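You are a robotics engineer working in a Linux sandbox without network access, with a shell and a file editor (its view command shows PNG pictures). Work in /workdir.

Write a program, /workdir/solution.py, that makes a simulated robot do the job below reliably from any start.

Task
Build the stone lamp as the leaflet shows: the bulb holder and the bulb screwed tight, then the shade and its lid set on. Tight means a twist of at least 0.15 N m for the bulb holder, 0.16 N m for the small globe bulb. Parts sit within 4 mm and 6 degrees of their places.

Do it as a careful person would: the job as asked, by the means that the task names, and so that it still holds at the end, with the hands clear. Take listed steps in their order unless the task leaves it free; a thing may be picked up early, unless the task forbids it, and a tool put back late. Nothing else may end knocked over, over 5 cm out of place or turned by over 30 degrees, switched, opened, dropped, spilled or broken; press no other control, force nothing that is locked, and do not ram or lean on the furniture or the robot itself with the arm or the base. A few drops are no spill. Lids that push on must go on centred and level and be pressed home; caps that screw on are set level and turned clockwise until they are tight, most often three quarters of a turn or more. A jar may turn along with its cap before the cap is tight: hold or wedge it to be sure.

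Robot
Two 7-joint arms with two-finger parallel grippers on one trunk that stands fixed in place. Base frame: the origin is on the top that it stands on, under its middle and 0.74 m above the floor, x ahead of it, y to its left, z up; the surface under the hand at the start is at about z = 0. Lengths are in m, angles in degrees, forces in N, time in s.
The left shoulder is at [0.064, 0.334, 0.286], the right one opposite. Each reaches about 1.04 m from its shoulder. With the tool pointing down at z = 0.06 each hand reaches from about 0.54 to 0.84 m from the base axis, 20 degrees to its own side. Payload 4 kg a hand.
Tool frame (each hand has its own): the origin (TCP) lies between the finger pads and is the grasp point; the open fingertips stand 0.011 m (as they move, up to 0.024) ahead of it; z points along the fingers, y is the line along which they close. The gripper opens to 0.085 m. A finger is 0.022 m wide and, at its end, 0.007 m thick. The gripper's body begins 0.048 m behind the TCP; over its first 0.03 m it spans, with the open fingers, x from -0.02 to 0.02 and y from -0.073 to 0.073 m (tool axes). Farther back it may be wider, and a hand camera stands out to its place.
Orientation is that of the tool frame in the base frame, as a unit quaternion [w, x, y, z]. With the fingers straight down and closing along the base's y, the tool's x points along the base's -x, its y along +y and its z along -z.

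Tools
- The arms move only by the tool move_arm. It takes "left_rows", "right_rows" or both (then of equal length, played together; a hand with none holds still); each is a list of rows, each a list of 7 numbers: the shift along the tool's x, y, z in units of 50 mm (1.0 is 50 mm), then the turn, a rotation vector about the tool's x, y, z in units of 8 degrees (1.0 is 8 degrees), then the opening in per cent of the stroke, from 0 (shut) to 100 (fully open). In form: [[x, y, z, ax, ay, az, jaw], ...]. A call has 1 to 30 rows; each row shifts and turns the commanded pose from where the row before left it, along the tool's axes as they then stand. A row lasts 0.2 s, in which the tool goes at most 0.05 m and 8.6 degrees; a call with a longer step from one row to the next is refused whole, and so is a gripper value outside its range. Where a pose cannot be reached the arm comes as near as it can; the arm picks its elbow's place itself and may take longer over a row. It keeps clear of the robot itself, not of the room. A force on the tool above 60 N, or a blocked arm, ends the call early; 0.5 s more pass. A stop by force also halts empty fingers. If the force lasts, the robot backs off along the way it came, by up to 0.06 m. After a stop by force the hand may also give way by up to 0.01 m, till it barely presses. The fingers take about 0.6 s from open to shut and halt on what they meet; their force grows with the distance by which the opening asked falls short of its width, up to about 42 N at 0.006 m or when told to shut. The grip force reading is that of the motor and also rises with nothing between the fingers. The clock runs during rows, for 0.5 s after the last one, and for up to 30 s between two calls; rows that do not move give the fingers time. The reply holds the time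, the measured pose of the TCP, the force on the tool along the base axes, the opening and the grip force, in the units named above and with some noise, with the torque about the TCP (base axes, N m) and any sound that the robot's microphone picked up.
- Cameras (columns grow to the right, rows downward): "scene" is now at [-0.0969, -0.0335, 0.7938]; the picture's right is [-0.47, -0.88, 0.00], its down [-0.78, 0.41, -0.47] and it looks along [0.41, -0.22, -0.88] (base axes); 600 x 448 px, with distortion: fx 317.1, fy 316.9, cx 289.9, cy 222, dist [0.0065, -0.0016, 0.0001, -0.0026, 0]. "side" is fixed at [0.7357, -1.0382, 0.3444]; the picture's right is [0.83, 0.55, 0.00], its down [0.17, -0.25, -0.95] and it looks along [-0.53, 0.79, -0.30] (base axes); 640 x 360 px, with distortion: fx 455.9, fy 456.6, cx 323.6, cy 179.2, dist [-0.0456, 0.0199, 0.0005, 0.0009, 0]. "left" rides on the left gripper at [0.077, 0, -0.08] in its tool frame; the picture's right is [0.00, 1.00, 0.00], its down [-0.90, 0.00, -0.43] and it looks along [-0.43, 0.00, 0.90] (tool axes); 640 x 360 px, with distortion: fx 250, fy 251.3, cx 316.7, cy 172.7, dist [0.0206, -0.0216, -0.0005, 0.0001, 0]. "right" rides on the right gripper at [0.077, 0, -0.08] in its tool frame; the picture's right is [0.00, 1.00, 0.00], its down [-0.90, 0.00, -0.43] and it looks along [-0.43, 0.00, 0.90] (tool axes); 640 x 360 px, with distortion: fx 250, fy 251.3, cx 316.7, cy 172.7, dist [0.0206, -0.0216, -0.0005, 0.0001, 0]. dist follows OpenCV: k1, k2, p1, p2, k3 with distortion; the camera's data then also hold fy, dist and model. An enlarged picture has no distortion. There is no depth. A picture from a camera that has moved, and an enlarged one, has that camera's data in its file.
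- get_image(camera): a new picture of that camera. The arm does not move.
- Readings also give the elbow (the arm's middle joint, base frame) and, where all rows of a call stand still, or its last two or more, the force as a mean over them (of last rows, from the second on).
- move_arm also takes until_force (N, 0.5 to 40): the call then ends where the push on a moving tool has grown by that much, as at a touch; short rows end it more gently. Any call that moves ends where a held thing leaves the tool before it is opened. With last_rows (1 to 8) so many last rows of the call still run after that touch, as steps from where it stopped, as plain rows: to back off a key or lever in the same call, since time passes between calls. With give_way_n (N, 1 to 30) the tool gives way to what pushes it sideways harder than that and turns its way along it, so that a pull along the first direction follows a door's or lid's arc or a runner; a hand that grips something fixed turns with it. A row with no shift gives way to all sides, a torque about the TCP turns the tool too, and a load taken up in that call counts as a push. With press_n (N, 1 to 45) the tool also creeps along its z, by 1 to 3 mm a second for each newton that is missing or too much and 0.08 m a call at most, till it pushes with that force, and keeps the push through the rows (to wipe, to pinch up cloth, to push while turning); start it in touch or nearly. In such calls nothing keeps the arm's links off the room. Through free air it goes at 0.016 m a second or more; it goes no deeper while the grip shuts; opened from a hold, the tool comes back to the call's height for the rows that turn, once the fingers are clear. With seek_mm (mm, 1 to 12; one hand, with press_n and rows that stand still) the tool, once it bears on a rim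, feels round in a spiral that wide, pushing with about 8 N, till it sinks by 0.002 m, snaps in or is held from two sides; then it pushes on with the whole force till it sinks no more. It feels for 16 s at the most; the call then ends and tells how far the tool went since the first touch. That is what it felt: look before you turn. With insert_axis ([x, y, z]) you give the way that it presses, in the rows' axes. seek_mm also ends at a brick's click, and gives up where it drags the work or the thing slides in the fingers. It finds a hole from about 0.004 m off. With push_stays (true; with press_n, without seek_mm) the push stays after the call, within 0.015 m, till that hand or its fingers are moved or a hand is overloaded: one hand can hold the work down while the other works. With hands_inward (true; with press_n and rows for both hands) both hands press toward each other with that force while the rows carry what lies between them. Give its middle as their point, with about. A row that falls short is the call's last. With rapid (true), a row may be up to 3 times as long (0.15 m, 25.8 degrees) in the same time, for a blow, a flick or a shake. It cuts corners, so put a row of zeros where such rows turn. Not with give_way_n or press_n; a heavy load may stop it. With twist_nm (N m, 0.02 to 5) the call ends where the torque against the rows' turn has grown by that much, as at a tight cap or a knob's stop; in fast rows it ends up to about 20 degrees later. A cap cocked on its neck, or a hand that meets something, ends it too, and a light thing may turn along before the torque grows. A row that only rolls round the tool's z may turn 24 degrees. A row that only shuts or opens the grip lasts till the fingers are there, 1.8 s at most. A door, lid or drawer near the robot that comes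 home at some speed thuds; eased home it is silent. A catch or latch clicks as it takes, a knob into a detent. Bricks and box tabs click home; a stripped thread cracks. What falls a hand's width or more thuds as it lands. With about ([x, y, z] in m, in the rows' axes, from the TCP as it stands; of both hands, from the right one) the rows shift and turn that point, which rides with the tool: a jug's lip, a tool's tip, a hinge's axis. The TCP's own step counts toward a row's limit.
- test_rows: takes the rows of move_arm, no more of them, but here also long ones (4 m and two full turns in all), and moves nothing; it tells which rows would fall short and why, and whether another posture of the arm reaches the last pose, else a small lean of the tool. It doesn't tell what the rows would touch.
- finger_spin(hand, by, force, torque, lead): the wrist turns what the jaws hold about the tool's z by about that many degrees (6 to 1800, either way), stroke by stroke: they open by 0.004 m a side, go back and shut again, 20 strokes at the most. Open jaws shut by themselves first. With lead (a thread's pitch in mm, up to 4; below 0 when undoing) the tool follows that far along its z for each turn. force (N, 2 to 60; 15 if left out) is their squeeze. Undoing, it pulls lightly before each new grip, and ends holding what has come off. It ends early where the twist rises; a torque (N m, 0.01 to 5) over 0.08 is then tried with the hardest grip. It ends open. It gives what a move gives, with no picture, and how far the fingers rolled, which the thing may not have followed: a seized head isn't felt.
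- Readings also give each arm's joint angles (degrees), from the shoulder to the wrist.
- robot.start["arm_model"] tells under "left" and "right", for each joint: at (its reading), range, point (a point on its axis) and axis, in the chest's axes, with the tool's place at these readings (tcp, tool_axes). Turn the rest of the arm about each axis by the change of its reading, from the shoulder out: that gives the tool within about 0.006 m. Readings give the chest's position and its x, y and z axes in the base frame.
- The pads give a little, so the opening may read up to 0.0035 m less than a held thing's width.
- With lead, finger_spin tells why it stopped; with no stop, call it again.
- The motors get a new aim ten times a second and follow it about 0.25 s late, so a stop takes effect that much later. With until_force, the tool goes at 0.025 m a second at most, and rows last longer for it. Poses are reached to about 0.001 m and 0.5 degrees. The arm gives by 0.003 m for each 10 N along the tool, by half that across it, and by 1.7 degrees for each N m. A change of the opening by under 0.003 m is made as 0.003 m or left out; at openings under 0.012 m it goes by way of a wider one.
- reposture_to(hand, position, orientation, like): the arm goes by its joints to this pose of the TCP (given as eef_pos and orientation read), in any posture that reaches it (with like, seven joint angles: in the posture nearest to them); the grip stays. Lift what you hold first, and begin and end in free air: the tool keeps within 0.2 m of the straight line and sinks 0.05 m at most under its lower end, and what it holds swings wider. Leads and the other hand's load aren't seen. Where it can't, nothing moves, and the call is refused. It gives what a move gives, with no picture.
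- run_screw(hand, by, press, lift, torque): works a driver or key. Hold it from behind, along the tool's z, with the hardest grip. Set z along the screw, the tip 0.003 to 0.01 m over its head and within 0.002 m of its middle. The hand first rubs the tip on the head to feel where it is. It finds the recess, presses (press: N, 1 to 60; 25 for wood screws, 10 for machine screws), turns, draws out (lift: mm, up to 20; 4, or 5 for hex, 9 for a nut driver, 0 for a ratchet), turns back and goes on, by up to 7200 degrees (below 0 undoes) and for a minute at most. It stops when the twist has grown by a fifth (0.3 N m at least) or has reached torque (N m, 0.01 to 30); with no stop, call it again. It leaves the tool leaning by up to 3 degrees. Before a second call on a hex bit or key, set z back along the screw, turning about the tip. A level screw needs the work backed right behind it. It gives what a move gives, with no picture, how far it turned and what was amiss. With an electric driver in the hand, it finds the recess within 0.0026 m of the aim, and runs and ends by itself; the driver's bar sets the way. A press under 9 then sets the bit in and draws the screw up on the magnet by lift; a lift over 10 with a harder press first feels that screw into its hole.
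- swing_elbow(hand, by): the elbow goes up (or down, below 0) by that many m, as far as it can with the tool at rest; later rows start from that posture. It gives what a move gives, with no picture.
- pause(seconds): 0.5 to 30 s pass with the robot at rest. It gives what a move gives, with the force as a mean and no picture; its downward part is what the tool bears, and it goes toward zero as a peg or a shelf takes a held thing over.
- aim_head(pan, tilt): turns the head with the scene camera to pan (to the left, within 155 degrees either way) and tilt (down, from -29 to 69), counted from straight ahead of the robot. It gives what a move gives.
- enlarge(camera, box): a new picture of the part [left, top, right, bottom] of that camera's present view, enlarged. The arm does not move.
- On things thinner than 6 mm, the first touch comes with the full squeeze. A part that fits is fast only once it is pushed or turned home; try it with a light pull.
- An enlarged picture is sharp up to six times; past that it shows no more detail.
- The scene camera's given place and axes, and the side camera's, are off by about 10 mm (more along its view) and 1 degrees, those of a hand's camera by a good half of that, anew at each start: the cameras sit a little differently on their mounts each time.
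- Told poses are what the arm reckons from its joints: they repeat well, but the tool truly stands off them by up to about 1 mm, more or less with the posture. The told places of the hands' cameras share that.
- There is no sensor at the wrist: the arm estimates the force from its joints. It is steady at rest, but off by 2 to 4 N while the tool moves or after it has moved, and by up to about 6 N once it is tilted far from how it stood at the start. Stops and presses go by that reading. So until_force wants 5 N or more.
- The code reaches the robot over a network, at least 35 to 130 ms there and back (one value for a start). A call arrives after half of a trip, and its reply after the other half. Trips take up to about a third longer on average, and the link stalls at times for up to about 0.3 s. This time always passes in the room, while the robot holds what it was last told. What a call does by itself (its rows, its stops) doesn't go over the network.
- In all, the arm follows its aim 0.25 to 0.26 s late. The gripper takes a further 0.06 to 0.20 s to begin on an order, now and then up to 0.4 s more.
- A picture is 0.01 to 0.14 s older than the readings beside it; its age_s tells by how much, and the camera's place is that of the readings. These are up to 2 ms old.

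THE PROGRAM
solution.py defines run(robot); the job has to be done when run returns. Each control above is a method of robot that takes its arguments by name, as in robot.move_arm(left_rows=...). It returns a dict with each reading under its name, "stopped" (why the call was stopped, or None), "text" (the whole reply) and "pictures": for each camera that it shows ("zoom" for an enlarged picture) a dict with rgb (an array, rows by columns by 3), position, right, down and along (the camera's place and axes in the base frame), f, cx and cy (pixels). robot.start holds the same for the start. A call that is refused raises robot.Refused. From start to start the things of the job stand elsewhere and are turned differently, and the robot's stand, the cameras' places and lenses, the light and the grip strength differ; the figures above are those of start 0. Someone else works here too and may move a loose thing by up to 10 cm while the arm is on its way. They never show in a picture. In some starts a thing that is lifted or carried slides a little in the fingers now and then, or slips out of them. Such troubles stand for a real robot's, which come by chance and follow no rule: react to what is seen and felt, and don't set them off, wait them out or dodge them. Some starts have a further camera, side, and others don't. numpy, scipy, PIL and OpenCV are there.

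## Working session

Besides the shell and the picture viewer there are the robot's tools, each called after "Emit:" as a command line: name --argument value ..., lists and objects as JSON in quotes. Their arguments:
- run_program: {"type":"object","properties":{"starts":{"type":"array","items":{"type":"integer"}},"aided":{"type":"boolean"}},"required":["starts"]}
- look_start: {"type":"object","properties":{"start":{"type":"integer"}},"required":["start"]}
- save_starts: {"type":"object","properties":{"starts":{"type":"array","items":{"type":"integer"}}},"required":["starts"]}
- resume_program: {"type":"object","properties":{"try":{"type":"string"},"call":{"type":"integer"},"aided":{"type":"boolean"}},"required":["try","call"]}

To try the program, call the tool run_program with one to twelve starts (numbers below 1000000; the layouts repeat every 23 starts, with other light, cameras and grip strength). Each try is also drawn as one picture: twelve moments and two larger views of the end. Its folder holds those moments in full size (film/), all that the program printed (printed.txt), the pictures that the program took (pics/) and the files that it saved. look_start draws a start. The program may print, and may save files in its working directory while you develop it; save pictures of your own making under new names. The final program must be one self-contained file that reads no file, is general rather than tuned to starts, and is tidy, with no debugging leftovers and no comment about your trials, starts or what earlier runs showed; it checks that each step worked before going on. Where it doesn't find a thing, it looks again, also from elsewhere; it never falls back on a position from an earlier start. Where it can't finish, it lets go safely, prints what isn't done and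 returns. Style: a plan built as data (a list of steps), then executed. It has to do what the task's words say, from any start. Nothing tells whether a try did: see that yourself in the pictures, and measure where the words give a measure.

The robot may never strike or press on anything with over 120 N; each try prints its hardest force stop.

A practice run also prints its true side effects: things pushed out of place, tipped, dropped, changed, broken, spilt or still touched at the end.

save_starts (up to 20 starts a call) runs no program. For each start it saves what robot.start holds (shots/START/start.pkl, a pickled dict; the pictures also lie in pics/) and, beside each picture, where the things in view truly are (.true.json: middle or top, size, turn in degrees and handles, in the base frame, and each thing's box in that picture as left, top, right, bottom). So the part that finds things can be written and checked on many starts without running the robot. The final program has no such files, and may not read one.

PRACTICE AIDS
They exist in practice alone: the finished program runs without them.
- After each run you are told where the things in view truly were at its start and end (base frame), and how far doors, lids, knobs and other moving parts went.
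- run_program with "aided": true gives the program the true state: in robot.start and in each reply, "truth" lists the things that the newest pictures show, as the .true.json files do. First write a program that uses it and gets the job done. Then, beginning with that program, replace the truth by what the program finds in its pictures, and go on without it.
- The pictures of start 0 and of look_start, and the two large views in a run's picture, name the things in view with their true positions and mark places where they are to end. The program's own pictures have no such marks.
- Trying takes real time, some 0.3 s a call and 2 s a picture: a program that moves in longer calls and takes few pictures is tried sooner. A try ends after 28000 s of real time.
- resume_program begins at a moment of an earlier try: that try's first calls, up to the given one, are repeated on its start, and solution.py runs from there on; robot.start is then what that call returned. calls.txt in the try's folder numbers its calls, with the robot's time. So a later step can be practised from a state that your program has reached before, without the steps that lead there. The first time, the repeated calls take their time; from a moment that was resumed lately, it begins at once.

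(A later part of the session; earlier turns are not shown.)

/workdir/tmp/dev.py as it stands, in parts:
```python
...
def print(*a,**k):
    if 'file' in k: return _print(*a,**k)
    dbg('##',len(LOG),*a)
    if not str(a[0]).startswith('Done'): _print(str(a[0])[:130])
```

```bash
cd /workdir && cat src/d_hand.py src/e_room.py src/f_find.py src/g_arm.py
```

```text
# ----------------------------------------------------------------------------- the hand's shape

STROKE = 0.085
PAD_FLANK = 0.011, (0.0014, 0.0074), (-0.0371, -0.0027)


def fingertip(opening):
    """How far the fingertips stand ahead of the TCP; the fingers swing on 57 mm links."""
    return np.sqrt(0.057 ** 2 - (opening / 2 - 0.006) ** 2) - 0.0327


def as_boxes(spans):
    spans = np.array(spans, float)
    return (spans[:, ::2] + spans[:, 1::2]) / 2, np.abs(spans[:, 1::2] - spans[:, ::2]) / 2


def finger_boxes(opening):
    """Pads, their backs and the knuckles in the tool frame, as middles and half sizes."""
    tip, y = fingertip(opening), opening / 2
    spans = []
    for s in (1, -1):
        spans += [(-0.011, 0.011, s * y, s * (y + 0.007), tip - 0.038, tip),
                  (-0.008, 0.008, s * y, s * (y + 0.014), tip - 0.038, tip - 0.006),
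                  (-0.014, 0.014, s * y, s * (y + 0.022), tip - 0.048, tip - 0.034),
                  (-0.019, 0.019, s * (y + 0.001), s * (0.044 + 0.37 * opening), tip - 0.066, tip - 0.042),
                  (-0.02, 0.02, s * 0.02, s * 0.073, -0.098, tip - 0.06)]
    return as_boxes(spans)


def box_skin(middle, half, spacing):
    ticks = [np.linspace(-1, 1, int(2 * h / spacing) + 2) for h in half]
    grid = np.array(list(product(*ticks)))
    return middle + half * grid[np.abs(grid).max(axis=1) == 1]


def with_radius(points, radius=0.0):
    return np.column_stack([points, np.full(len(points), radius)])


@lru_cache(maxsize=64)
def finger_balls(opening):
    """The fingers as small balls (x, y, z, radius) in the tool frame."""
    pieces = zip(*finger_boxes(opening), [0.0035, 0.006, 0.007, 0.008, 0.012] * 2, [0, 0, 0.001, 0.002, 0.003] * 2)
    return np.vstack([with_radius(box_skin(middle, half, spacing), pad) for middle, half, spacing, pad in pieces])


def body_balls():
    """Palm, cameras and wrist in the same form."""
    boxes = as_boxes([(-0.02, 0.02, -0.03, 0.03, -0.1, -0.048), (-0.055, -0.03, -0.02, 0.02, -0.123, -0.083),
                      (0.065, 0.1, -0.016, 0.016, -0.115, -0.08), (0.04, 0.075, -0.012, 0.012, -0.126, -0.11),
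                      (0.04, 0.085, -0.047, 0.047, -0.175, -0.135)])
    neck = [(0, 0, -h, 0.042 if h < 0.17 else 0.051) for h in np.arange(0.125, 0.34, 0.015)]
    return np.vstack([with_radius(box_skin(*box, 0.008), 0.003) for box in zip(*boxes)] + [neck])


BODY = body_balls()
CAMERA = Pose(np.array([0.077, 0.0, -0.08]), rot_y(-25.5) @ rot_z(90))


# ----------------------------------------------------------------------------- what stands where

BOARD_TOP = 0.012
BOARD_HALF = np.array([0.13, 0.36])
BOARD_TRIM = 0.006
BULB_STAND = np.array([-0.06, -0.315, 0.014]), np.array([0.021, 0.021, 0.014])
BULB_IN_STAND = 0.0155
LEAFLET_HALF, LEAFLET_TOP, LEAFLET_LEAN = 0.21, 0.265, 30
ROBOT_POSTS = [([0.06, 0.33, 0.0], [0.06, 0.33, 0.29], 0.05), ([0.06, -0.33, 0.0], [0.06, -0.33, 0.29], 0.05),
               ([0.0, 0.0, 0.0], [0.0, 0.0, 0.1], 0.05), ([0.0, 0.0, 0.1], [-0.06, 0.0, 0.8], 0.04)]


@dataclass(eq=False)
class Part:
    kind: str
    pose: Pose
    score: float = 0.0

    @property
    def shape(self):
        return SHAPES[self.kind]

    @property
    def middle(self):
        return self.shape.middle(self.pose)


def post_distance(points, start, end, radius):
    start, along = np.asarray(start), np.subtract(end, start)
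    share = np.clip((points - start) @ along / (along @ along), 0, 1)
    return np.linalg.norm(points - start - share[..., None] * along, axis=-1) - radius


class Room:
    """The board, the leaflet behind it, the lamp with what is built on it, and the loose parts."""

    def __init__(self):
        self.board = self.leaflet = self.lamp = None
        self.parts, self.built, self.to_build = [], [], []

    def on_lamp(self, height):
        return self.lamp.raised(height)

    def lamp_pieces(self):
        if self.lamp is None:
            return []
        return [(FOOT, self.lamp), (ROD, self.lamp)] + [(SHAPES[kind], self.on_lamp(z)) for kind, z in self.built]

    def lamp_top(self):
        return max(pose.p[2] + shape.height for shape, pose in self.lamp_pieces())

    def loose(self, kind):
        return [part for part in self.parts if part.kind == kind]

    def missing(self, kind):
        return self.to_build.count(kind) - len(self.loose(kind))

    def note(self, part):
        """Takes a part just seen into the list, in place of older sightings of it."""
        self.parts = [old for old in self.parts if old.shape.distance(old.pose.inward(part.middle)) > 0.007]
        if self.missing(part.kind) <= 0:
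            self.parts.remove(min(self.loose(part.kind), key=lambda old: old.score))
        self.parts.append(part)

    def things(self, but=None):
        return self.lamp_pieces() + [(part.shape, part.pose) for part in self.parts if part is not but]

    def board_edge(self, point):
        """How far a point lies outside the board, and the heading that leads off the board there."""
        spot = self.board.inward(point)[:2]
        over = np.abs(spot) - BOARD_HALF
        way = np.sign(spot) * (np.clip(over + 0.015, 0, None) if over.min() > -0.015 else over == over.max())
        way = self.board.R[:2, :2] @ way
        return float(box_distance(spot, 0, BOARD_HALF)), float(np.degrees(np.arctan2(way[1], way[0])))

    def ground_distance(self, points):
        if self.board is None:
            return points[..., 2]
        local = self.board.inward(points)
        plate = box_distance(local, 0, np.append(BOARD_HALF, BOARD_TOP))
        return np.minimum(np.minimum(points[..., 2], plate), box_distance(local, *BULB_STAND))

    def fixture_distance(self, points, posts=()):
        """Distance from the leaflet and from the robot's own posts."""
        gaps = [post_distance(points, *post) for post in [*ROBOT_POSTS, *posts]]
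        if self.leaflet is not None:
            x, y, z = np.moveaxis(self.leaflet.inward(points), -1, 0)
            lean = np.radians(LEAFLET_LEAN)
            out = np.stack([z * np.sin(lean) - x * np.cos(lean), np.abs(y) - LEAFLET_HALF, z - LEAFLET_TOP])
            gaps.append(np.linalg.norm(np.maximum(out, 0), axis=0) + np.minimum(out.max(axis=0), 0) - 0.008)
        return np.min(gaps, axis=0)

    def thing_distance(self, points, things, within=0.1):
        gaps = np.full(points.shape[:-1], within)
        for shape, pose in things:
            near = ((points - shape.middle(pose)) ** 2).sum(axis=-1) < (shape.size / 2 + within) ** 2
            if near.any():
                gaps[near] = np.minimum(gaps[near], shape.distance(pose.inward(points[near])))
        return gaps


def hidden_by(things):
    """A test for points that these things hide from a camera."""
    def hidden(view, points):
        result = np.zeros(len(points), bool)
        rays = unit(view.camera.p - points)
        for shape, pose in things:
            to_thing = shape.middle(pose) - points
            ahead = (to_thing * rays).sum(axis=1)
            near = (np.linalg.norm(np.cross(to_thing, rays), axis=1) < shape.size / 2) & (ahead > -shape.size / 2)
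            if near.any():
                starts = points[near] + rays[near] * np.maximum(ahead[near] - shape.size / 2, 0)[:, None]
                result[near] |= shape.blocks(pose.inward(starts), rays[near] @ pose.R)
        return result
    return hidden


# ----------------------------------------------------------------------------- telling parts apart

LOOKALIKES = (("spacer", "holder", "lid", "yellow stone"), ("white stone", "bulb"))
PLAIN_ENOUGH = 0.2


def merit(shape, pose, view, hidden=None):
    """How well a part explains a picture: its lines lie on edges and its paint fills it."""
    return agreement(shape, pose, view, hidden) * (0.2 + 0.8 * min(painted(shape, pose, view) / 0.7, 1))


def painted(shape, pose, view):
    """The share of the part's place in the picture that has its paint."""
    covered = silhouette(shape, pose, view)
    return float(view.paint(shape.paint)[covered].mean()) if covered.sum() > 20 else 0.0


def stances(shape, spot, room):
    """The ways in which a part may rest near this spot: its axis and the height under it."""
    outside, heading = room.board_edge(spot)
    floors = [BOARD_TOP] * (outside < 0.015) + [0.0] * (outside > -0.015)
    if np.linalg.norm((spot - room.lamp.p)[:2]) < FOOT.radius:
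        floors.append(room.lamp.p[2] + FOOT.height)
    if shape is SHAPES["bulb"] and np.linalg.norm(room.board.inward(spot)[:2] - BULB_STAND[0][:2]) < 0.04:
        yield UP, BULB_IN_STAND
    for floor in floors:
        yield UP, floor
        for tilt in shape.lying:
            for around in range(0, 180 if shape.flips else 360, 30):
                yield direction(around, tilt), floor
    if -0.02 < outside < shape.radius + 0.015:
        for tilt in (15, 30, 45):
            yield direction(heading, tilt), 0.0


def likelihood(shape, pose, floor, room):
    """How believable it is that a part stays as it is: standing, lying, or propped on the board's edge."""
    skin = pose.outward(shape.skin)
    gap = room.ground_distance(skin[skin[:, 2] > 0.0045]).min()
    if floor == 0 and gap < -0.004 or floor > 0 and room.board_edge(shape.middle(pose))[0] > 0.004:
        return 0.6
    if pose.tilt < 1:
        return 1.0
    propped = floor == 0 and gap < 0.003 and pose.tilt > 10
    return 0.9 if propped or any(abs(pose.tilt - tilt) < 12 for tilt in shape.lying) else 0.7


def identify(kinds, view, pixel, room, hidden=None):
    """The part, of these kinds, that best explains the picture around a pixel."""
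    trials = []
    for kind in kinds:
        shape = SHAPES[kind]
        reaches = [shape.size * share for share in (0.2, 0.12, 0.07, 0.04)]
        rough = []
        for axis, floor in stances(shape, view.ground(pixel, 0.02), room):
            square_to = LEVEL if axis is UP else ()
            pose = fit(shape, resting(shape, view, pixel, axis, floor), view, reaches, floor, square_to, hidden)
            rough.append((axis is not UP, -agreement(shape, pose, view, hidden, 0.002), pose, floor, square_to))
        for _, _, pose, floor, square_to in sorted(rough, key=lambda trial: trial[:2])[:6]:
            pose = fit(shape, pose, view, FINE, floor, square_to, hidden)
            if shape.flips and pose.tilt > 90:
                pose = shape.flipped(pose)
            trials.append(Part(kind, pose, likelihood(shape, pose, floor, room) * merit(shape, pose, view, hidden)))
    return max(trials, key=lambda part: part.score)


# ----------------------------------------------------------------------------- an arm

UPPER_ARM, FOREARM, WRIST = 0.4208, 0.3143, 0.3095
JOINT_RANGES = np.array([[-125, 125], [-45, 105], [-1, 1], [14, 141], [-140, 140], [12, 112], [-166, 166]], float)
TRAVEL_ROOM = 0.025


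class Arm:
    """Readings, kinematics and motions of one arm. Joint angles are kept with the signs that
    make both arms alike; planning leaves the third joint at zero, with the elbow up."""

    def __init__(self, robot, readings, room, name):
        self.robot, self.readings, self.room, self.name = robot, readings, room, name
        self.side = 1 if name == "left" else -1
        self.signs = np.array([-self.side, 1, self.side, 1, self.side, 1, self.side])
        self.shoulder = np.array(readings["chest position"]) + [0.06, 0.33 * self.side, 0]
        self.other, self.held, self.jaws = None, None, STROKE
        self.mount, self.grey = Pose(np.zeros(3)), np.full(3, 100.0)

    def read(self, key):
        return np.array(self.readings[f"{self.name}_{key}"], float)

    @property
    def pose(self):
        return Pose(self.read("eef_pos"), Rotation.from_quat(np.roll(self.read("orientation"), -1)).as_matrix())

    @property
    def opening(self):
        return float(self.read("opening"))

    def call(self, control, **arguments):
        reply = getattr(self.robot, control)(**arguments)
        self.readings.update({key: value for key, value in reply.items() if key != "pictures"})
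        return reply

    # kinematics

    def links(self, q):
        """Elbow, wrist and tool pose for these joint angles."""
        upper = rot_z(q[0]) @ rot_y(q[1])
        lower = upper @ rot_z(q[2]) @ rot_y(q[3])
        R = lower @ rot_z(q[4]) @ rot_y(q[5]) @ rot_z(q[6] + 180)
        elbow = self.shoulder + UPPER_ARM * upper[:, 2]
        wrist = elbow + FOREARM * lower[:, 2]
        return elbow, wrist, Pose(wrist + WRIST * R[:, 2], R)

    def solve(self, pose):
        """Joint angles for a tool pose; they may lie out of range."""
        w = pose.p - WRIST * pose.axis - self.shoulder
        far = np.linalg.norm(w)
        bend = np.arccos(np.clip((far ** 2 - UPPER_ARM ** 2 - FOREARM ** 2) / (2 * UPPER_ARM * FOREARM), -1, 1))
        lift = np.arccos(w[2] / far) - np.arctan2(FOREARM * np.sin(bend), UPPER_ARM + FOREARM * np.cos(bend))
        swing = np.arctan2(w[1], w[0])
        m = (rot_z(np.degrees(swing)) @ rot_y(np.degrees(lift + bend))).T @ pose.R
        hand = np.arctan2(m[1, 2], m[0, 2]), np.arccos(np.clip(m[2, 2], -1, 1)), np.arctan2(-m[2, 1], m[2, 0])
        return np.degrees([swing, lift, 0, bend, *hand])

    def slack(self, pose):
        """By how many degrees the tightest joint stays within its range at this pose."""
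        q = self.solve(pose)
        return float(np.delete(np.minimum(q - JOINT_RANGES[:, 0], JOINT_RANGES[:, 1] - q), 2).min())

    def joints(self):
        q, true = self.solve(self.pose), self.signs * self.read("joint angles")
        q[6] += 360 * np.round((true[6] - q[6]) / 360)
        return q

    def posts(self, parked=False):
        """The arm as thick rods, for the other one to keep clear of."""
        elbow, wrist, tool = self.links(self.solve(self.berth()) if parked else self.signs * self.read("joint angles"))
        return [(self.shoulder, elbow, 0.065), (elbow, wrist, 0.06), (wrist, tool.p - 0.1 * tool.axis, 0.06),
                (tool.outward(np.array([0.03, 0, -0.13])), tool.p - 0.05 * tool.axis, 0.085)]

    # keeping clear

    def balls(self):
        """The hand, roughly, and what it holds."""
        balls = [BODY[::3], BODY[-15:], finger_balls(round(self.opening, 3))[::3]]
        if self.held is not None:
            balls.append(with_radius(self.held.pose.outward(self.held.shape.skin[::2])))
        return np.vstack(balls)

    def gaps(self, poses, balls, things, parked=False):
        """For each ball of the arm at these poses: its gap to the ground, and to anything else."""
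        spots = []
        for pose in poses:
            elbow, wrist, _ = self.links(self.solve(pose))
            spots += [np.column_stack([pose.outward(balls[:, :3]), balls[:, 3]]),
                      with_radius(np.linspace(elbow, wrist, 6), 0.05)]
        points, radii = np.vstack(spots)[:, :3], np.vstack(spots)[:, 3]
        rest = np.minimum(self.room.fixture_distance(points, self.other.posts(parked)),
                          self.room.thing_distance(points, things))
        return self.room.ground_distance(points) - radii, rest - radii

    def clearance(self, poses, balls):
        return float(np.min(self.gaps(poses, balls, self.room.things())))

    def sweep(self, stops):
        """Poses, one row apart, along straight lines between these joint angles."""
        path, last = [self.links(stops[0])[2]], None
        for start, end in zip(stops, stops[1:]):
            for q in np.linspace(start, end, int(np.abs(end - start).sum() / 2) + 2):
                pose = self.links(q)[2]
                far, swing = path[-1].gap(pose)
                if far > 0.04 or swing > 8:
                    path.append(last)
                last = pose
            path.append(last)
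        return path

    def route(self, goal):
        """The lowest way to the goal with room to spare, else the roomiest that will do, else None."""
        balls, start, here = self.balls(), self.pose, self.joints()
        ends = [(end, 0.7 * self.clearance([end], balls) - 0.001) for end in (start, goal)]
        best, most = None, -0.6 * TRAVEL_ROOM
        for height in (0.0, 0.15, 0.21, 0.27, 0.33, 0.39, 0.45):
            tops = [self.solve(end.raised(max(0, height - end.p[2]))) for end in (start, goal)]
            tops[0][6] += 360 * np.round((here[6] - tops[0][6]) / 360)
            tops = [np.clip(q, JOINT_RANGES[:, 0] - 4, JOINT_RANGES[:, 1] + 4) for q in tops]
            path = self.sweep([here, *tops, self.solve(goal)])
            gaps = np.min(self.gaps(path, balls, self.room.things()), axis=0).reshape(len(path), -1).min(axis=1)
            wanted = np.array([min(TRAVEL_ROOM, *(gap + 0.15 * pose.gap(end)[0] for end, gap in ends)) for pose in path])
            spare = np.min(gaps - wanted)
            if spare > most and np.all(gaps >= np.minimum(wanted, 0.4 * wanted)):
                best, most = path[1:-1] + [goal], spare
                if spare >= 0:
                    break
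        return best

    # moving

    def play(self, rows, **options):
        """Runs rows with the jaws as they are; returns why they were stopped, if they were."""
        for first in range(0, len(rows), 30):
            batch = [[*map(float, row), 100 * self.jaws / STROKE] for row in rows[first:first + 30]]
            stopped = self.call("move_arm", **{f"{self.name}_rows": batch}, **options)["stopped"]
            if self.held is not None and self.opening < 1.6 * self.held.shape.band[0]:
                kind, self.held = self.held.kind, None
                raise Trouble(f"the {kind} slipped out of the {self.name} hand")
            if stopped:
                return stopped
        return None

    def follow(self, *poses, step=0.04, **options):
        """Goes through these poses in straight lines."""
        rows, last = [], self.pose
        for pose in poses:
            start, (far, swing) = last, last.gap(pose)
            count = int(max(far / step, swing / 8.3, 0) + 0.9999)
            for k in range(count):
                following = start.toward(pose, (k + 1) / count)
                move, last = last.inverse() @ following, following
                rows.append([*move.p / 0.05, *Rotation.from_matrix(move.R).as_rotvec(degrees=True) / 8])
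        return self.play(rows, **options)

    def is_at(self, pose, distance=0.004, angle=2.0):
        far, swing = self.pose.gap(pose)
        return far < distance and swing < angle

    def settle(self, pose):
        """Goes straight to a near pose, and takes out what error is left."""
        for _ in range(3):
            if self.is_at(pose, 0.0004, 0.4):
                return
            self.follow(pose, step=0.015)
        if not self.is_at(pose, 0.002):
            raise Trouble(f"the {self.name} hand does not reach a pose it needs")

    def travel(self, goal):
        for _ in range(2):
            if self.is_at(goal):
                return
            path = self.route(goal)
            if path is None:
                raise Trouble(f"there is no clear way for the {self.name} hand")
            self.follow(*path, step=0.045)
        if not self.is_at(goal):
            self.reposture(goal)

    def reposture(self, goal):
        """Takes the arm out of a posture in which rows do not get it to the goal."""
        self.follow(self.pose.raised(max(0, 0.4 - self.pose.p[2])))
        high = goal.raised(max(0, 0.4 - goal.p[2]))
        like = np.clip(self.solve(high), *JOINT_RANGES.T)
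        high = self.links(like)[2]
        try:
            self.call("reposture_to", hand=self.name, position=high.p.tolist(), like=(self.signs * like).tolist(),
                      orientation=np.roll(Rotation.from_matrix(high.R).as_quat(), 1).tolist())
        except self.robot.Refused as refusal:
            raise Trouble(f"the {self.name} arm finds no other posture: {refusal}") from refusal
        self.follow(*self.route(goal) or [])
        if not self.is_at(goal):
            raise Trouble(f"the {self.name} hand does not get where it should")

    def set_jaws(self, opening):
        self.jaws = min(opening, STROKE)
        self.play([np.zeros(6)])

    def twist(self):
        """The torque about the vertical, read at rest."""
        self.call("pause", seconds=0.5)
        return float(self.read("torque")[2])

    def berth(self):
        """A pose out at the arm's own side, where it leaves the board to the other one."""
        y = self.side * max(0.4, self.side * self.room.board.p[1] + 0.42)
        aside = y - self.shoulder[1]
        ahead = np.sqrt(max(0.3 ** 2 - aside ** 2, 0.1 ** 2))
        return Pose(np.array([self.shoulder[0] + ahead, y, 0.38]), downward(np.degrees(np.arctan2(aside, ahead))))

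    def park(self):
        self.travel(self.berth())

    # looking

    def picture(self, box=(0, 0, 640, 360)):
        return self.robot.enlarge(camera=self.name, box=[float(v) for v in box])["pictures"]["zoom"]

    def view(self, box=(0, 0, 640, 360)):
        return View(self.picture(box), self.grey, self.mount, self.pose, self.opening)

    def close_up(self, point, radius):
        """An enlarged view of a ball around the point."""
        lens = self.robot.start["pictures"][self.name]
        x, y, z = (self.pose @ CAMERA @ self.mount).inward(point)
        z = max(z, 0.02)
        half = np.clip(lens["f"] * radius * (x * x + y * y + z * z) ** 0.5 / z ** 2, 32, 180)
        u = np.clip(lens["cx"] + lens["f"] * x / z, half, 640 - half)
        v = np.clip(lens["cy"] + lens["f"] * y / z, half, 360 - half)
        return self.view((u - half, v - half, u + half, v + half))
```

```bash
cd /workdir && cat src/h_survey.py src/i_scan.py src/j_plan.py
```

```text
# ----------------------------------------------------------------------------- board, leaflet and lamp

def flat_grid(xs, ys, height):
    return np.stack([*np.meshgrid(xs, ys, indexing="ij"), np.full((len(xs), len(ys)), height)], axis=-1)


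def greyness(views, points):
    """At these points: 1 where the views show grey or white, -1 where they show wood."""
    total = np.zeros(points.shape[:2])
    for view in views:
        total += view.shows(points) * (2 * view.sample(view.paint("grey"), points) - 1)
    return total / len(views)


def best_place(evidence, inside, around):
    """Where a mask is most unlike the band around it: the cell, and by how much."""
    kernel = inside / inside.sum() - around / around.sum()
    scores = cv2.filter2D(evidence, -1, kernel, borderType=cv2.BORDER_CONSTANT)
    return np.unravel_index(scores.argmax(), scores.shape), float(scores.max())


def find_board(views):
    """The board's pose: a grey rectangle with wood all round it."""
    cell = 0.005
    grid = flat_grid(np.arange(0, 0.8, cell), np.arange(-0.9, 0.9, cell), BOARD_TOP)
    evidence = np.zeros(grid.shape[:2])
    for view in views:
        warm, seen = tones(view.sample(view.rgb, grid), view.grey)[1], view.shows(grid)
        evidence += seen * np.clip((np.percentile(warm[seen], [15, 85]).mean() - warm) / 0.15, -1, 1) / len(views)
    patch = flat_grid(np.arange(-55, 56) * cell, np.arange(-85, 86) * cell, 0)
    trials = []
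    for yaw in range(-24, 25, 3):
        outside = box_distance((patch @ rot_z(yaw))[..., :2], 0, BOARD_HALF - BOARD_TRIM)
        place, score = best_place(evidence, (outside < 0) & (outside > -0.04), (outside > 0.004) & (outside < 0.025))
        trials.append((score, Pose(grid[place] * [1, 1, 0], rot_z(yaw))))
    score, board = max(trials, key=lambda trial: trial[0])
    if score < 0.5:
        raise Trouble("the board is not to be seen")
    return board


def board_grey(view, board):
    """The colour that the lit board has in this camera."""
    grid = board.outward(flat_grid(*(np.linspace(-0.9, 0.9, 60) * half for half in BOARD_HALF), BOARD_TOP))
    colours = view.sample(view.rgb, grid)[view.shows(grid)]
    if len(colours) < 300:
        raise Trouble("too little of the board is in view")
    light, warm, _ = tones(colours, view.grey)
    plain = np.abs(warm - np.median(warm)) < 0.1
    return np.median(colours[plain & (light >= np.percentile(light[plain], 30))], axis=0)


def align_board(room, views, reaches, turning=True):
    """Puts the border of the board's grey top on the pictures' edges."""
    half = BOARD_HALF - BOARD_TRIM
    spots, normals = [], []
    for k, sign in product((0, 1), (1, -1)):
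        for along in np.arange(0.01 - half[1 - k], half[1 - k] - 0.005, 0.006):
            spots.append([*np.roll([sign * half[k], along], k), BOARD_TOP])
            normals.append([*np.roll([sign, 0], k), 0])
    for reach in reaches:
        points, across = room.board.outward(np.array(spots)), np.array(normals) @ room.board.R.T
        rows, offsets, weights = [np.zeros((0, 3))], [[]], [[]]
        for view in views:
            seen = view.shows(points) & ~hidden_by(room.things())(view, points)
            if seen.sum() > 8:
                offset, plain, _ = find_edges(view, "grey", points[seen], across[seen], seen[seen], reach)
                rows.append(np.column_stack([across[seen, :2], np.cross(points - room.board.p, across)[seen, 2]]))
                offsets.append(offset)
                weights.append(plain)
        firm = np.diag([1, 1, 0.2 if turning else 1e3])
        step = solve(np.vstack(rows), np.concatenate(offsets), np.concatenate(weights), reach, firm, np.zeros(3))
        room.board = Pose(room.board.p + [*step[:2], 0], rot_z(np.degrees(step[2])) @ room.board.R)


def find_leaflet(views, board):
    """The middle of the leaflet's foot: a pale slope that rises from the wood behind the board."""
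    cell, trials = 0.005, []
    ys = np.arange(-0.7, 0.7, cell)
    width = np.abs(np.arange(-50, 51) * cell)[None] - LEAFLET_HALF
    for x in BOARD_HALF[0] + np.arange(0.01, 0.2, 0.004):
        slope = flat_grid(np.linspace(0.002, 0.02, 4), ys, 0)
        slope[..., 2] = slope[..., 0] / np.tan(np.radians(LEAFLET_LEAN))
        before = flat_grid(np.array([-0.009, -0.004]), ys, 0)
        pale, wood = (greyness(views, board.outward(g + [x, 0, 0])).mean(axis=0) for g in (slope, before))
        (_, at), score = best_place((pale - np.maximum(wood, -0.5))[None], width < 0, width > 0)
        trials.append((score, board @ Pose(np.array([x, ys[at], 0]))))
    score, foot = max(trials, key=lambda trial: trial[0])
    return foot if score > 0.3 else None


def find_lamp(views, board):
    """The lamp's foot is the one wide round thing on the board."""
    cell = 0.004
    grid = board.outward(flat_grid(*(np.arange(-half, half, cell) for half in BOARD_HALF + 0.03), 0.025))
    brown = sum(view.shows(grid) * view.sample(view.paint("brown"), grid) for view in views) / len(views)
    far = np.linalg.norm(flat_grid(*[np.arange(-22, 23) * cell] * 2, 0), axis=-1)
    place, score = best_place(brown - 0.5 * greyness(views, grid), far < 0.06, (far > 0.07) & (far < 0.085))
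    if score < 0.35:
        raise Trouble("the lamp base is not to be seen")
    return Pose(np.append(grid[place][:2], BOARD_TOP))


def match_pads(view, reach):
    """Pairs the borders of the pads' pale flanks with the picture's edges, as match does."""
    x, (inner, outer), (near, far) = PAD_FLANK
    inner, outer, near, far = np.add([inner, outer, near, far], np.repeat([view.opening / 2, fingertip(view.opening)], 2))
    corners = np.array([[x, inner, near], [x, inner, far], [x, outer, far], [x, outer, near]])
    sides = np.roll(corners, -1, axis=0) - corners
    points = np.vstack([corners + share * sides for share in np.linspace(0.2, 0.8, 12)])
    points, along = (np.vstack([v, v * [1, -1, 1]]) for v in (points, np.tile(sides, (12, 1))))
    points, along = view.tool.outward(points), along @ view.tool.R.T
    across = unit(np.cross(points - view.camera.p, along))
    offsets, plain, _ = find_edges(view, "grey", points, across, np.zeros(len(points), bool), reach)
    return points, across, offsets, plain


def mount_rows(view, points, across):
    """How far edges move across their lines as the camera shifts and turns on its mount."""
    return np.hstack([-across @ view.camera.R, np.cross(across, points - view.camera.p) @ view.camera.R])


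def align_lamp(room, views, reaches, in_hand=(), above=0.0, arm=None, pads=None):
    """Puts the lamp's lines above some height on the pictures' edges and tells how well they fit.
    Given the arm, and perhaps a view of its pads, it also works out how its camera truly sits."""
    before = room.lamp.p[:2]
    for reach in reaches:
        pieces, rows, offsets, weights = room.lamp_pieces(), [], [], []
        for view, piece in product(views, pieces):
            if piece[0] is FOOT and reach < 0.002 or piece[1].p[2] + piece[0].height < above:
                continue
            others = [other for other in pieces if other is not piece] + room.things()[len(pieces):] + list(in_hand)
            points, across, offset, weight, *_ = match(*piece, view, reach, 0.002, hidden_by(others))
            high = points[:, 2] > above
            rows.append(np.hstack([across[:, :2], mount_rows(view, points, across)])[high])
            offsets.append(offset[high])
            weights.append(weight[high])
        if pads is not None:
            pads.mount = arm.mount
            points, across, offset, weight = match_pads(pads, reach)
            rows.append(np.hstack([0 * across[:, :2], mount_rows(pads, points, across)]))
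            offsets.append(offset)
            weights.append(10 * weight)
        rows, offsets, weights = np.vstack(rows), np.concatenate(offsets), np.concatenate(weights)
        firm, off = np.diag([0.7] * 2 + [1e4] * 6), np.zeros(8)
        if above:
            off[:2] = room.lamp.p[:2] - before
        if arm is not None:
            firm = np.diag([0.1, 0.1, 0.4, 0.4, 0.1, 0.2, 0.2, 0.2])
            off[2:] = *arm.mount.p, *Rotation.from_matrix(arm.mount.R).as_rotvec()
        step = solve(rows, offsets, weights, reach, firm, -firm @ off)
        room.lamp = room.lamp.shifted([*step[:2], 0])
        if arm is not None:
            arm.mount = arm.mount @ Pose(step[2:5], turn(step[5:]))
            for view in views:
                view.mount = arm.mount
    return float(np.sum(weights / (1 + (offsets / 0.0006) ** 2)) / max(len(weights), 40))


def viewpoints(arm, target, distance, lean, aside=0.0):
    """Poses in reach from which the hand's camera shows the target, above the fingertips."""
    offset = CAMERA.outward(distance * unit(np.array([np.tan(np.radians(aside)), -0.15, 1])))
    poses = [Pose(target - R @ offset, R) for R in (downward(heading, lean) for heading in range(0, 360, 15))]
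    return [pose for pose in poses if arm.slack(pose) > 3]


def go_to_any(arm, poses):
    """Goes to the first of these poses that is well clear, and tells whether there was one."""
    for pose in poses:
        if pose.p[2] > 0.13 and arm.clearance([pose], arm.balls()) > 0.03 and arm.route(pose):
            arm.travel(pose)
            return True
    return False


def calibrate(arm):
    """Views the lamp from several sides, which tells where it is and how the camera sits."""
    room, views = arm.room, []
    stations = [(-130, 0.27, 5, 15), (-75, 0.25, -25, -20), (-20, 0.33, -5, 0), (30, 0.25, -25, 20),
                (80, 0.27, 5, -15), (130, 0.25, -20, 0)]
    for wrist_turn, distance, lean, aside in stations:
        poses = viewpoints(arm, room.on_lamp(0.08).p, distance, lean, aside)
        if go_to_any(arm, sorted(poses, key=lambda pose: abs(arm.solve(pose)[6] - wrist_turn))):
            views.append(arm.close_up(room.on_lamp(0.05).p, 0.1))
            align_lamp(room, views[-1:], (0.016, 0.01, 0.006, 0.004, 0.002))
            views += [arm.close_up(room.on_lamp(0.03).p, 0.03), arm.close_up(room.on_lamp(0.15).p, 0.025)]
    if len(views) < 9 or align_lamp(room, views, (0.012, 0.008, 0.005, 0.003, 0.002, 0.0015), arm=arm) < 0.1:
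        raise Trouble(f"the {arm.name} camera's views of the lamp do not agree")
    align_lamp(room, views, (0.0025, 0.0018, 0.0012, 0.001), arm=arm, pads=arm.view())


# ----------------------------------------------------------------------------- the loose parts

def in_sight(arm, view, point):
    """Whether neither the robot nor the leaflet stands between the camera and the point."""
    ray = np.linspace(point + 0.01 * unit(view.camera.p - point), view.camera.p, 40)
    return arm.room.fixture_distance(ray, arm.other.posts() + arm.posts()[:1]).min() > 0


def examine(arm, kind, point):
    """Looks closely at what may be a part of this kind; notes and returns what it is, or None."""
    room = arm.room
    view = arm.close_up(point, 0.6 * SHAPES[kind].size + 0.008)
    kinds = [k for k in next((group for group in LOOKALIKES if kind in group), [kind]) if k in room.to_build]
    others = [(shape, pose) for shape, pose in room.things() if shape.distance(pose.inward(point)) > 0.007]
    part = identify(kinds, view, view.project(point), room, hidden_by(others))
    if part.score < PLAIN_ENOUGH:
        return None
    room.note(part)
    return part


def forget_gone(arm, view):
    """Strikes out the parts whose places are in plain view and empty."""
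    room = arm.room
    for part in list(room.parts):
        skin = part.pose.outward(part.shape.skin[::7])
        seen = view.shows(skin, 0.004) & ~hidden_by(room.things(but=part))(view, skin)
        if seen.all() and in_sight(arm, view, part.middle) and painted(part.shape, part.pose, view) < 0.15:
            room.parts.remove(part)


def unexplained(view, paint, room, grid):
    """The paint at these points, apart from what belongs to known things."""
    known = np.any([silhouette(shape, pose, view) for shape, pose in room.things()], axis=0)
    known = cv2.dilate(known.astype(np.float32), np.ones((5, 5)))
    return view.sample(view.paint(paint) * (1 - known), grid)


def scan(arm):
    """Brings the list of loose parts up to date with all that the hand's camera shows from here."""
    room, view, cell = arm.room, arm.view(), 0.003
    forget_gone(arm, view)
    grid = room.board.outward(flat_grid(*(np.arange(-half, half, cell) for half in BOARD_HALF + 0.35), 0.02))
    far = np.linalg.norm(flat_grid(*[np.arange(-16, 17) * cell] * 2, 0), axis=-1)
    wanted = [kind for kind in SHAPES if room.missing(kind) > 0]
    seen = view.shows(grid) & (np.linalg.norm(grid - view.camera.p, axis=-1) < 0.7) if wanted else None
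    for kind in sorted(wanted, key=lambda kind: -SHAPES[kind].size):
        shape, looks = SHAPES[kind], 0
        unseen = cv2.dilate(1 - seen.astype(np.uint8), (far < 0.7 * shape.radius).astype(np.uint8))
        kernel = np.where(far < shape.radius, 1 / np.sum(far < shape.radius), 0)
        halo = (far > shape.radius + 0.006) & (far < shape.radius + 0.016)
        kernel -= (1 if shape.paint == "white" else 0.3) * halo / halo.sum()
        untried = unseen == 0
        for _ in range(15):
            if room.missing(kind) <= 0 or looks > room.to_build.count(kind) + 2:
                break
            paint = unexplained(view, shape.paint, room, grid) * seen
            scores = cv2.filter2D(paint, -1, kernel) * untried
            if scores.max() < 0.25:
                break
            point = grid[np.unravel_index(scores.argmax(), scores.shape)]
            untried &= np.linalg.norm(grid - point, axis=-1) > shape.radius + 0.005
            for _ in range(3):
                weights = paint * (np.linalg.norm(grid - point, axis=-1) < 0.55 * shape.size) + 1e-9
                point = np.tensordot(weights, grid) / weights.sum()
            if in_sight(arm, view, point):
                looks += 1
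                examine(arm, kind, point)
    return view


# ----------------------------------------------------------------------------- choosing a grip

LEANS = (0, 15, -15, 32, -32, 45, -45, 60, -60, 75, -75, 90, -90)
ROLLS = range(0, 360, 15)
HOVER = 0.06


@dataclass(frozen=True)
class Put:
    """Brings a part down on the lamp. Its underside meets the lamp at the height entry and rests
    at seat, both counted from the lamp's underside. A ring may slide the last bit by itself."""
    kind: str
    entry: float
    seat: float
    ring: bool = False

    def __str__(self):
        return f"put the {self.kind} on"


@dataclass(frozen=True)
class Screw:
    """Turns the topmost part, of this pitch, till it is tight with its underside at seat."""
    kind: str
    pitch: float
    seat: float

    def __str__(self):
        return f"screw the {self.kind} tight"


@dataclass
class Pick:
    arm: Arm
    part: Part
    tool: Pose
    held: Pose
    opening: float
    cost: float

    @property
    def hover(self):
        return self.tool.shifted(-HOVER * self.tool.axis)


def tool_pose(place, roll, held):
    """Where the tool is when the part that it holds like this is at the place."""
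    return place @ Pose(np.zeros(3), rot_z(roll)) @ held.inverse()


def hand_balls(*openings):
    return np.vstack([BODY] + [finger_balls(round(min(opening, STROKE), 4)) for opening in openings])


@lru_cache(maxsize=None)
def grips(kind, lean):
    """Where the part's origin may lie in the tool frame when its axis leans so between the
    pads, and a cost that is low for a long and central line of contact; cheapest first."""
    shape, R = SHAPES[kind], downward(0, lean).T
    radius, low, high = shape.band
    tip = fingertip(2 * radius)
    middles = np.array([(x, 0, tip + z) for x in np.arange(-8, 9) * 0.0015 for z in np.arange(-0.026, 0.01, 0.001)])
    line = middles[:, None] + np.linspace(-0.5, 0.5, 30)[:, None] * (high - low) * R[:, 2]
    on_pad = np.all([(np.abs(shifted[..., 0]) < 0.0095) & (np.abs(shifted[..., 2] - tip + 0.017) < 0.017)
                     for shifted in (line - 0.002 * R[:, 0], line + 0.002 * R[:, 0])], axis=0)
    length = on_pad.mean(axis=1) * (high - low)
    aside = np.abs((line[..., 0] * on_pad).sum(axis=1)) / np.maximum(on_pad.sum(axis=1), 1)
    costs = 0.003 / np.maximum(length, 1e-6) + 30 * aside + 3 * np.abs(middles[:, 2] - tip + 0.008)
    origins, balls = middles - R[:, 2] * (low + high) / 2, hand_balls(2 * radius + 0.006)
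    balls = balls[balls[:, 2] > -0.1]
    usable = [k for k in np.argsort(costs) if length[k] > 0.002
              and (shape.distance((balls[:, :3] - origins[k]) @ R) - balls[:, 3]).min() > 0.002]
    return origins[usable], costs[usable]


def release_height(room, step, held):
    """How low the hand can bring a part that it holds like this before it meets the lamp."""
    width = 2 * SHAPES[step.kind].band[0]
    balls = hand_balls(width, width + 0.01)
    points = held.inward(balls[:, :3]) + room.lamp.p
    near = np.hypot(*(points - room.lamp.p)[:, :2].T) < FOOT.radius + balls[:, 3]
    heights = np.arange(step.seat, room.lamp_top() - room.lamp.p[2] + 0.004, 0.002)
    gaps = room.thing_distance(points[near] + heights[:, None, None] * UP, room.lamp_pieces(), 0.06) - balls[near, 3]
    blocked = np.flatnonzero(gaps.min(axis=1) < 0.0005)
    return heights[blocked[-1]] + 0.002 if len(blocked) else step.seat


def lookout(room, step, roll, held):
    """The pose short of the lamp from which the camera shows both the lamp's top and the part."""
    back = rot_z(roll) @ [-SHAPES[step.kind].radius - 0.02, 0, 0]
    return tool_pose(Pose(np.append(room.lamp.p[:2], room.lamp_top() + 0.022) + back), roll, held)


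def strain(arm, poses):
    """A cost for working near the joints' limits; infinite beyond them."""
    slack = min(arm.slack(pose) for pose in poses)
    return np.inf if slack < 1.5 else 0.02 * max(0, 15 - slack)


def plan_entry(arm, step, held, near=None):
    """The cost, roll and release height for bringing the part on; the cost is infinite if it can't be."""
    room, shape = arm.room, SHAPES[step.kind]
    release = release_height(room, step, held)
    if release > (step.entry - shape.height - 0.002 if step.ring else step.seat):
        return np.inf, 0, release
    options = []
    for roll in ROLLS:
        poses = [lookout(room, step, roll, held)]
        poses += [tool_pose(room.on_lamp(z), roll, held) for z in np.linspace(room.lamp_top(), release, 3)]
        swing = 0 if near is None else abs(arm.solve(poses[0])[6] - near)
        options.append((strain(arm, poses) + 0.0007 * swing, roll, poses))
    balls, loose = hand_balls(2 * shape.radius + 0.01)[::2], room.things()[len(room.lamp_pieces()):]
    for cost, roll, poses in sorted(options, key=lambda option: option[0]):
        if cost == np.inf or np.min(arm.gaps(poses, balls, loose, parked=True)) > 0.012:
            return cost + 15 * (release - step.seat), roll, release
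    return np.inf, 0, release


def rough_picks(arms, part, step, shunned):
    """For each way to face the part, the best grip that keeps the fingertips off the ground."""
    shape, room = part.shape, arms[0].room
    width = 2 * shape.band[0]
    tips = np.vstack([middle + half * np.array(list(product((-1, 0, 1), (-1, 1), (1,))))
                      for opening in (width, width + 0.012) for middle, half in zip(*finger_boxes(opening))
                      if middle[2] + half[2] > 0])
    places = [part.pose, shape.flipped(part.pose)] if shape.flips else [part.pose]
    for place, lean, roll in product(places, LEANS, ROLLS):
        R = place.R @ downward(roll, lean)
        slant = angle_between(R[:, 2], -UP)
        origins, costs = grips(part.kind, lean) if slant < 63 else ((), ())
        if not len(origins):
            continue
        spots = place.p + (tips - origins[:, None]) @ R.T
        free = np.flatnonzero(room.ground_distance(spots).min(axis=1) > 0.0012)
        if not len(free):
            continue
        held = Pose(origins[free[0]], downward(0, lean).T)
        tool = tool_pose(place, roll, held)
        cost = costs[free[0]] + 0.012 * abs(lean - (32 if step.ring else 0)) + 0.015 * max(0, slant - 33)
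        for arm in arms:
            pick = Pick(arm, part, tool, held, width, cost)
            pick.cost += strain(arm, [tool, pick.hover, tool.raised(HOVER)]) + 0.0005 * arm.pose.gap(tool)[1]
            pick.cost += sum(1.0 for old in shunned if old.arm is arm and old.tool.gap(tool)[0] < 0.03
                             and old.tool.gap(tool)[1] < 25)
            if pick.cost < np.inf:
                yield pick


def plan_pick(arms, part, step, shunned):
    """The best way to take the part, with a view to bringing it on; None if there is none."""
    best, entries, room = None, {}, arms[0].room
    for pick in sorted(rough_picks(arms, part, step, shunned), key=lambda pick: pick.cost):
        if best is not None and pick.cost >= best.cost:
            break
        poses, width = [pick.tool, pick.tool.toward(pick.hover, 0.4), pick.hover, pick.tool.raised(0.025)], pick.opening
        for spare, extra in ((0.014, 0), (0.008, 0.2)):
            ground, rest = pick.arm.gaps(poses, hand_balls(width, width + spare), room.things(but=part), parked=True)
            if ground.min() > 0.0005 and rest.min() > 0.0015:
                break
        else:
            continue
        key = pick.arm.name, *np.round([*pick.held.p / 0.002, pick.held.axis[0] * 50])
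        if key not in entries:
            entries[key] = min(plan_entry(pick.arm, step, pick.held)[0], 4)
        pick.opening = width + spare
        pick.cost += extra + 40 * max(0, 0.012 - rest.min()) + entries[key]
        if best is None or pick.cost < best.cost:
            best = pick
    return best


def plan_rest(arm):
    """A tool pose that sets the held part down in the open, as near as can be to how it rests."""
    room, held = arm.room, arm.held
    lean = np.degrees(np.arctan2(held.pose.axis[0], -held.pose.axis[2]))
    stable = (75, -75) if held.kind == "bulb" else (0,)
    slants = sorted(range(-45, 46, 5), key=lambda slant: min(abs(slant - lean - tilt) for tilt in stable))
    spots = room.board.outward(flat_grid(*(np.arange(0.04 - half, half - 0.035, 0.02) for half in BOARD_HALF), BOARD_TOP))
    spots = spots.reshape(-1, 3)
    space = np.minimum(room.thing_distance(spots, room.things()), room.ground_distance(spots + 0.02 * UP) * 10 - 0.1)
    worth = np.minimum(space, held.shape.size / 2 + 0.04) - 0.05 * np.abs(spots[:, 1])
    balls = hand_balls(arm.opening, arm.opening + 0.01)
    for slant, spot, heading in product(slants[:7:2], spots[np.argsort(-worth)[:12]], range(0, 360, 30)):
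        tool = Pose(np.zeros(3), downward(heading, slant))
        place = tool @ held.pose
        tool = tool.shifted(spot - [*held.shape.middle(place)[:2], held.shape.lowest(place)])
        tool = tool.raised(max(0.0, BOARD_TOP + 0.001 - tool.outward(finger_balls(0.03)[:, :3])[:, 2].min()))
        if strain(arm, [tool, tool.raised(HOVER)]) < np.inf:
            ground, rest = arm.gaps([tool], balls, room.things())
            if ground.min() > -0.002 and rest.min() > 0.008:
                return tool
    return None
```

```bash
cd /workdir && ls runs | tail; sed -n '/12 bulb/,$p' runs/027_start2/dbg.txt | cut -c1-220; cat runs/027_start2/printed.txt | tail -20
```

```text
021_start0
021_start4
022_start4
023_start4
024_start5
025_start4
026_start4
027_start0
027_start1
027_start2
12 bulb right pic 130 at [221.1, -30.6, 27.5] tilt 82 score 0.23 lean 45.0 slant 39 cost 0.93 slack 32
   grip pic 131 open 33.2 moved [5.3, -0.1, -5.2] lean 44.7
   lamp pic 132 moved [-0.6, -0.1] score 0.31
   grip pic 133 open 33.2 moved [-0.1, -0.0, -0.5] lean 44.8
   lamp pic 134 moved [-0.1, -0.2] score 0.33
   ! right move_arm ['until_force'] 776.6 stopped in row 4 (right hand): the force on the tool changed by as muc  [247.5, 273.8, 247.0] 
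   ! right move_arm ['press_n', 'seek_mm', 'insert_axis'] 817.3 stopped in row 10 (right hand): it sank and bears again, or is held fr  [267.3, 263.4, 227.5] 
   release z 171.7 F [0.2 1.  0. ]
   ! right move_arm [] 820.2 None thud [266.2, 264.0, 261.6] 
   inspect pic 137 not on the lamp ['m-0.02 off1.3 dz-1.1 tilt1.2', 'm-0.02 off4.6 dz3.8 tilt6.3', 'm-0.04 off2.9 dz1.3 tilt3.7']
## 140 Trying again to put the bulb on: it is not on the lamp.
12 bulb right pic 141 at [353.1, 204.5, 26.2] tilt 74 score 0.4 lean -60.0 slant 21 cost 0.97 slack 20
   grip pic 142 open 32.8 moved [1.2, 0.1, -3.9] lean -65.6
   lamp pic 143 moved [1.8, -0.9] score 0.39
   grip pic 144 open 32.8 moved [2.6, 0.0, -2.5] lean -68.1
   lamp pic 145 moved [0.7, -0.1] score 0.4
## 147 Trying again to put the bulb on: the bulb does not sit in the fingers as it was taken.
   ! right move_arm ['until_force'] 875.8 stopped in row 13 (right hand): the force on the tool changed by as mu  [356.2, -6.6, 50.3] 
   release z 11.1 F [ 0.5 -0.3  0.2]
12 bulb left pic 150 at [365.8, -8.9, 26.6] tilt 77 score 0.42 lean -45.0 slant 32 cost 0.79 slack 18
   grip pic 151 open 32.3 moved [4.4, -1.9, -0.6] lean -49.5
   lamp pic 152 moved [-0.4, 0.3] score 0.14
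   grip pic 153 open 32.3 moved [0.1, -0.3, -0.1] lean -50.3
   lamp pic 154 moved [0.4, -0.4] score 0.13
   ! left move_arm ['until_force'] 912.8 stopped in row 4 (left hand): the force on the tool changed by as much  [252.7, 295.3, 254.6] 
   ! left move_arm ['press_n', 'seek_mm', 'insert_axis'] 924.5 stopped in row 10 (left hand): it sank and bears again, or is held fro  [249.9, 297.8, 247.3] 
   release z 182.1 F [-2.3  0.   0.8]
   inspect pic 156 seated ['m0.58 off4.3 dz1.9 tilt0.8', 'm0.22 off1.6 dz0.1 tilt0.8']
## 157 Done: put the bulb on.
   lamp pic 157 moved [-0.1, 0.4] score 0.21
   ! left finger_spin ['hand', 'by', 'force', 'torque', 'lead'] 1041.6 the twist at the wrist rose to the torque asked for  [245.3, 284.1, 240.7] 341.0
 -0.05 0.06 0.22 0.23 0.24 0.08 0.10 0.10 0.24 0.30   inspect pic 158 seated ['m0.55 off3.0 dz0.7 tilt0.7']
## 159 Done: screw the bulb tight.
13 shade left pic 160 at [285.4, -151.9, 39.0] tilt 0 score 0.48 lean 0.0 slant 0 cost 0.2 slack 37
   grip pic 161 open 58.0 moved [-2.3, -0.2, 0.9] lean 0.3
   lamp pic 162 moved [-2.5, 1.5] score 0.74
   ! left move_arm ['until_force'] 1096.7 stopped in row 22 (left hand): the force on the tool changed by as muc  [246.3, 282.9, 240.9] 
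   release z 154.2 F [0.  0.  5.3]
   inspect pic 163 seated ['m0.36 off2.0 dz-1.9 tilt0.9']
## 164 Done: put the shade on.
14 lid left pic 165 at [286.8, 64.1, 26.0] tilt 0 score 0.53 lean 0.0 slant 0 cost 0.43 slack 13
   grip pic 166 open 15.5 moved [-1.7, 0.1, 0.2] lean 0.2
   lamp pic 167 moved [-0.6, -0.6] score 0.49
   ! left move_arm ['until_force'] 1143.5 stopped in row 4 (left hand): the force on the tool changed by as much  [244.9, 284.5, 281.2] 
   release z 230.0 F [-2.3  0.8  0.7]
   inspect pic 168 seated ['m0.31 off1.3 dz-1.1 tilt0.3']
## 169 Done: put the lid on.
Trying again to put the bulb on: it is not on the lamp.
Trying again to put the bulb on: the bulb does not sit in the fingers as it was taken.
cpu 73 t 1154.8 pics 169 calls 427 built 15
```

```bash
cd /workdir && python3 tmp/sh.py 027_start2 4 130r 130 132r 132 142r 142 143r 143 && python3 -c "
from PIL import Image; print(Image.open('tmp/a.png').size)"
```

```text
(1920, 536)
```

View /workdir/tmp/a.png

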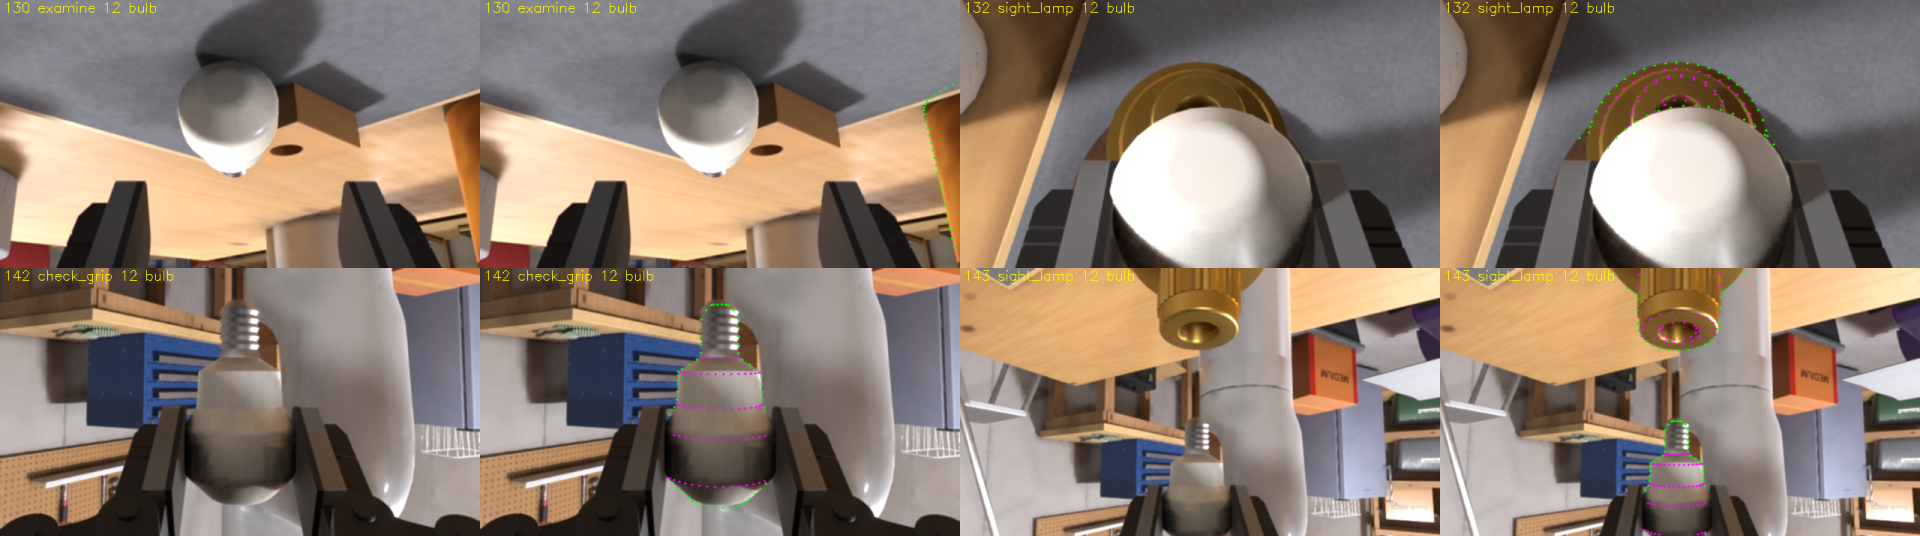

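```bash
cd /workdir && python3 tmp/sh.py 027_start2 4 144 145 146r 146 151 152 153 154r 154 155 156 157
```

```text
(no output)
```

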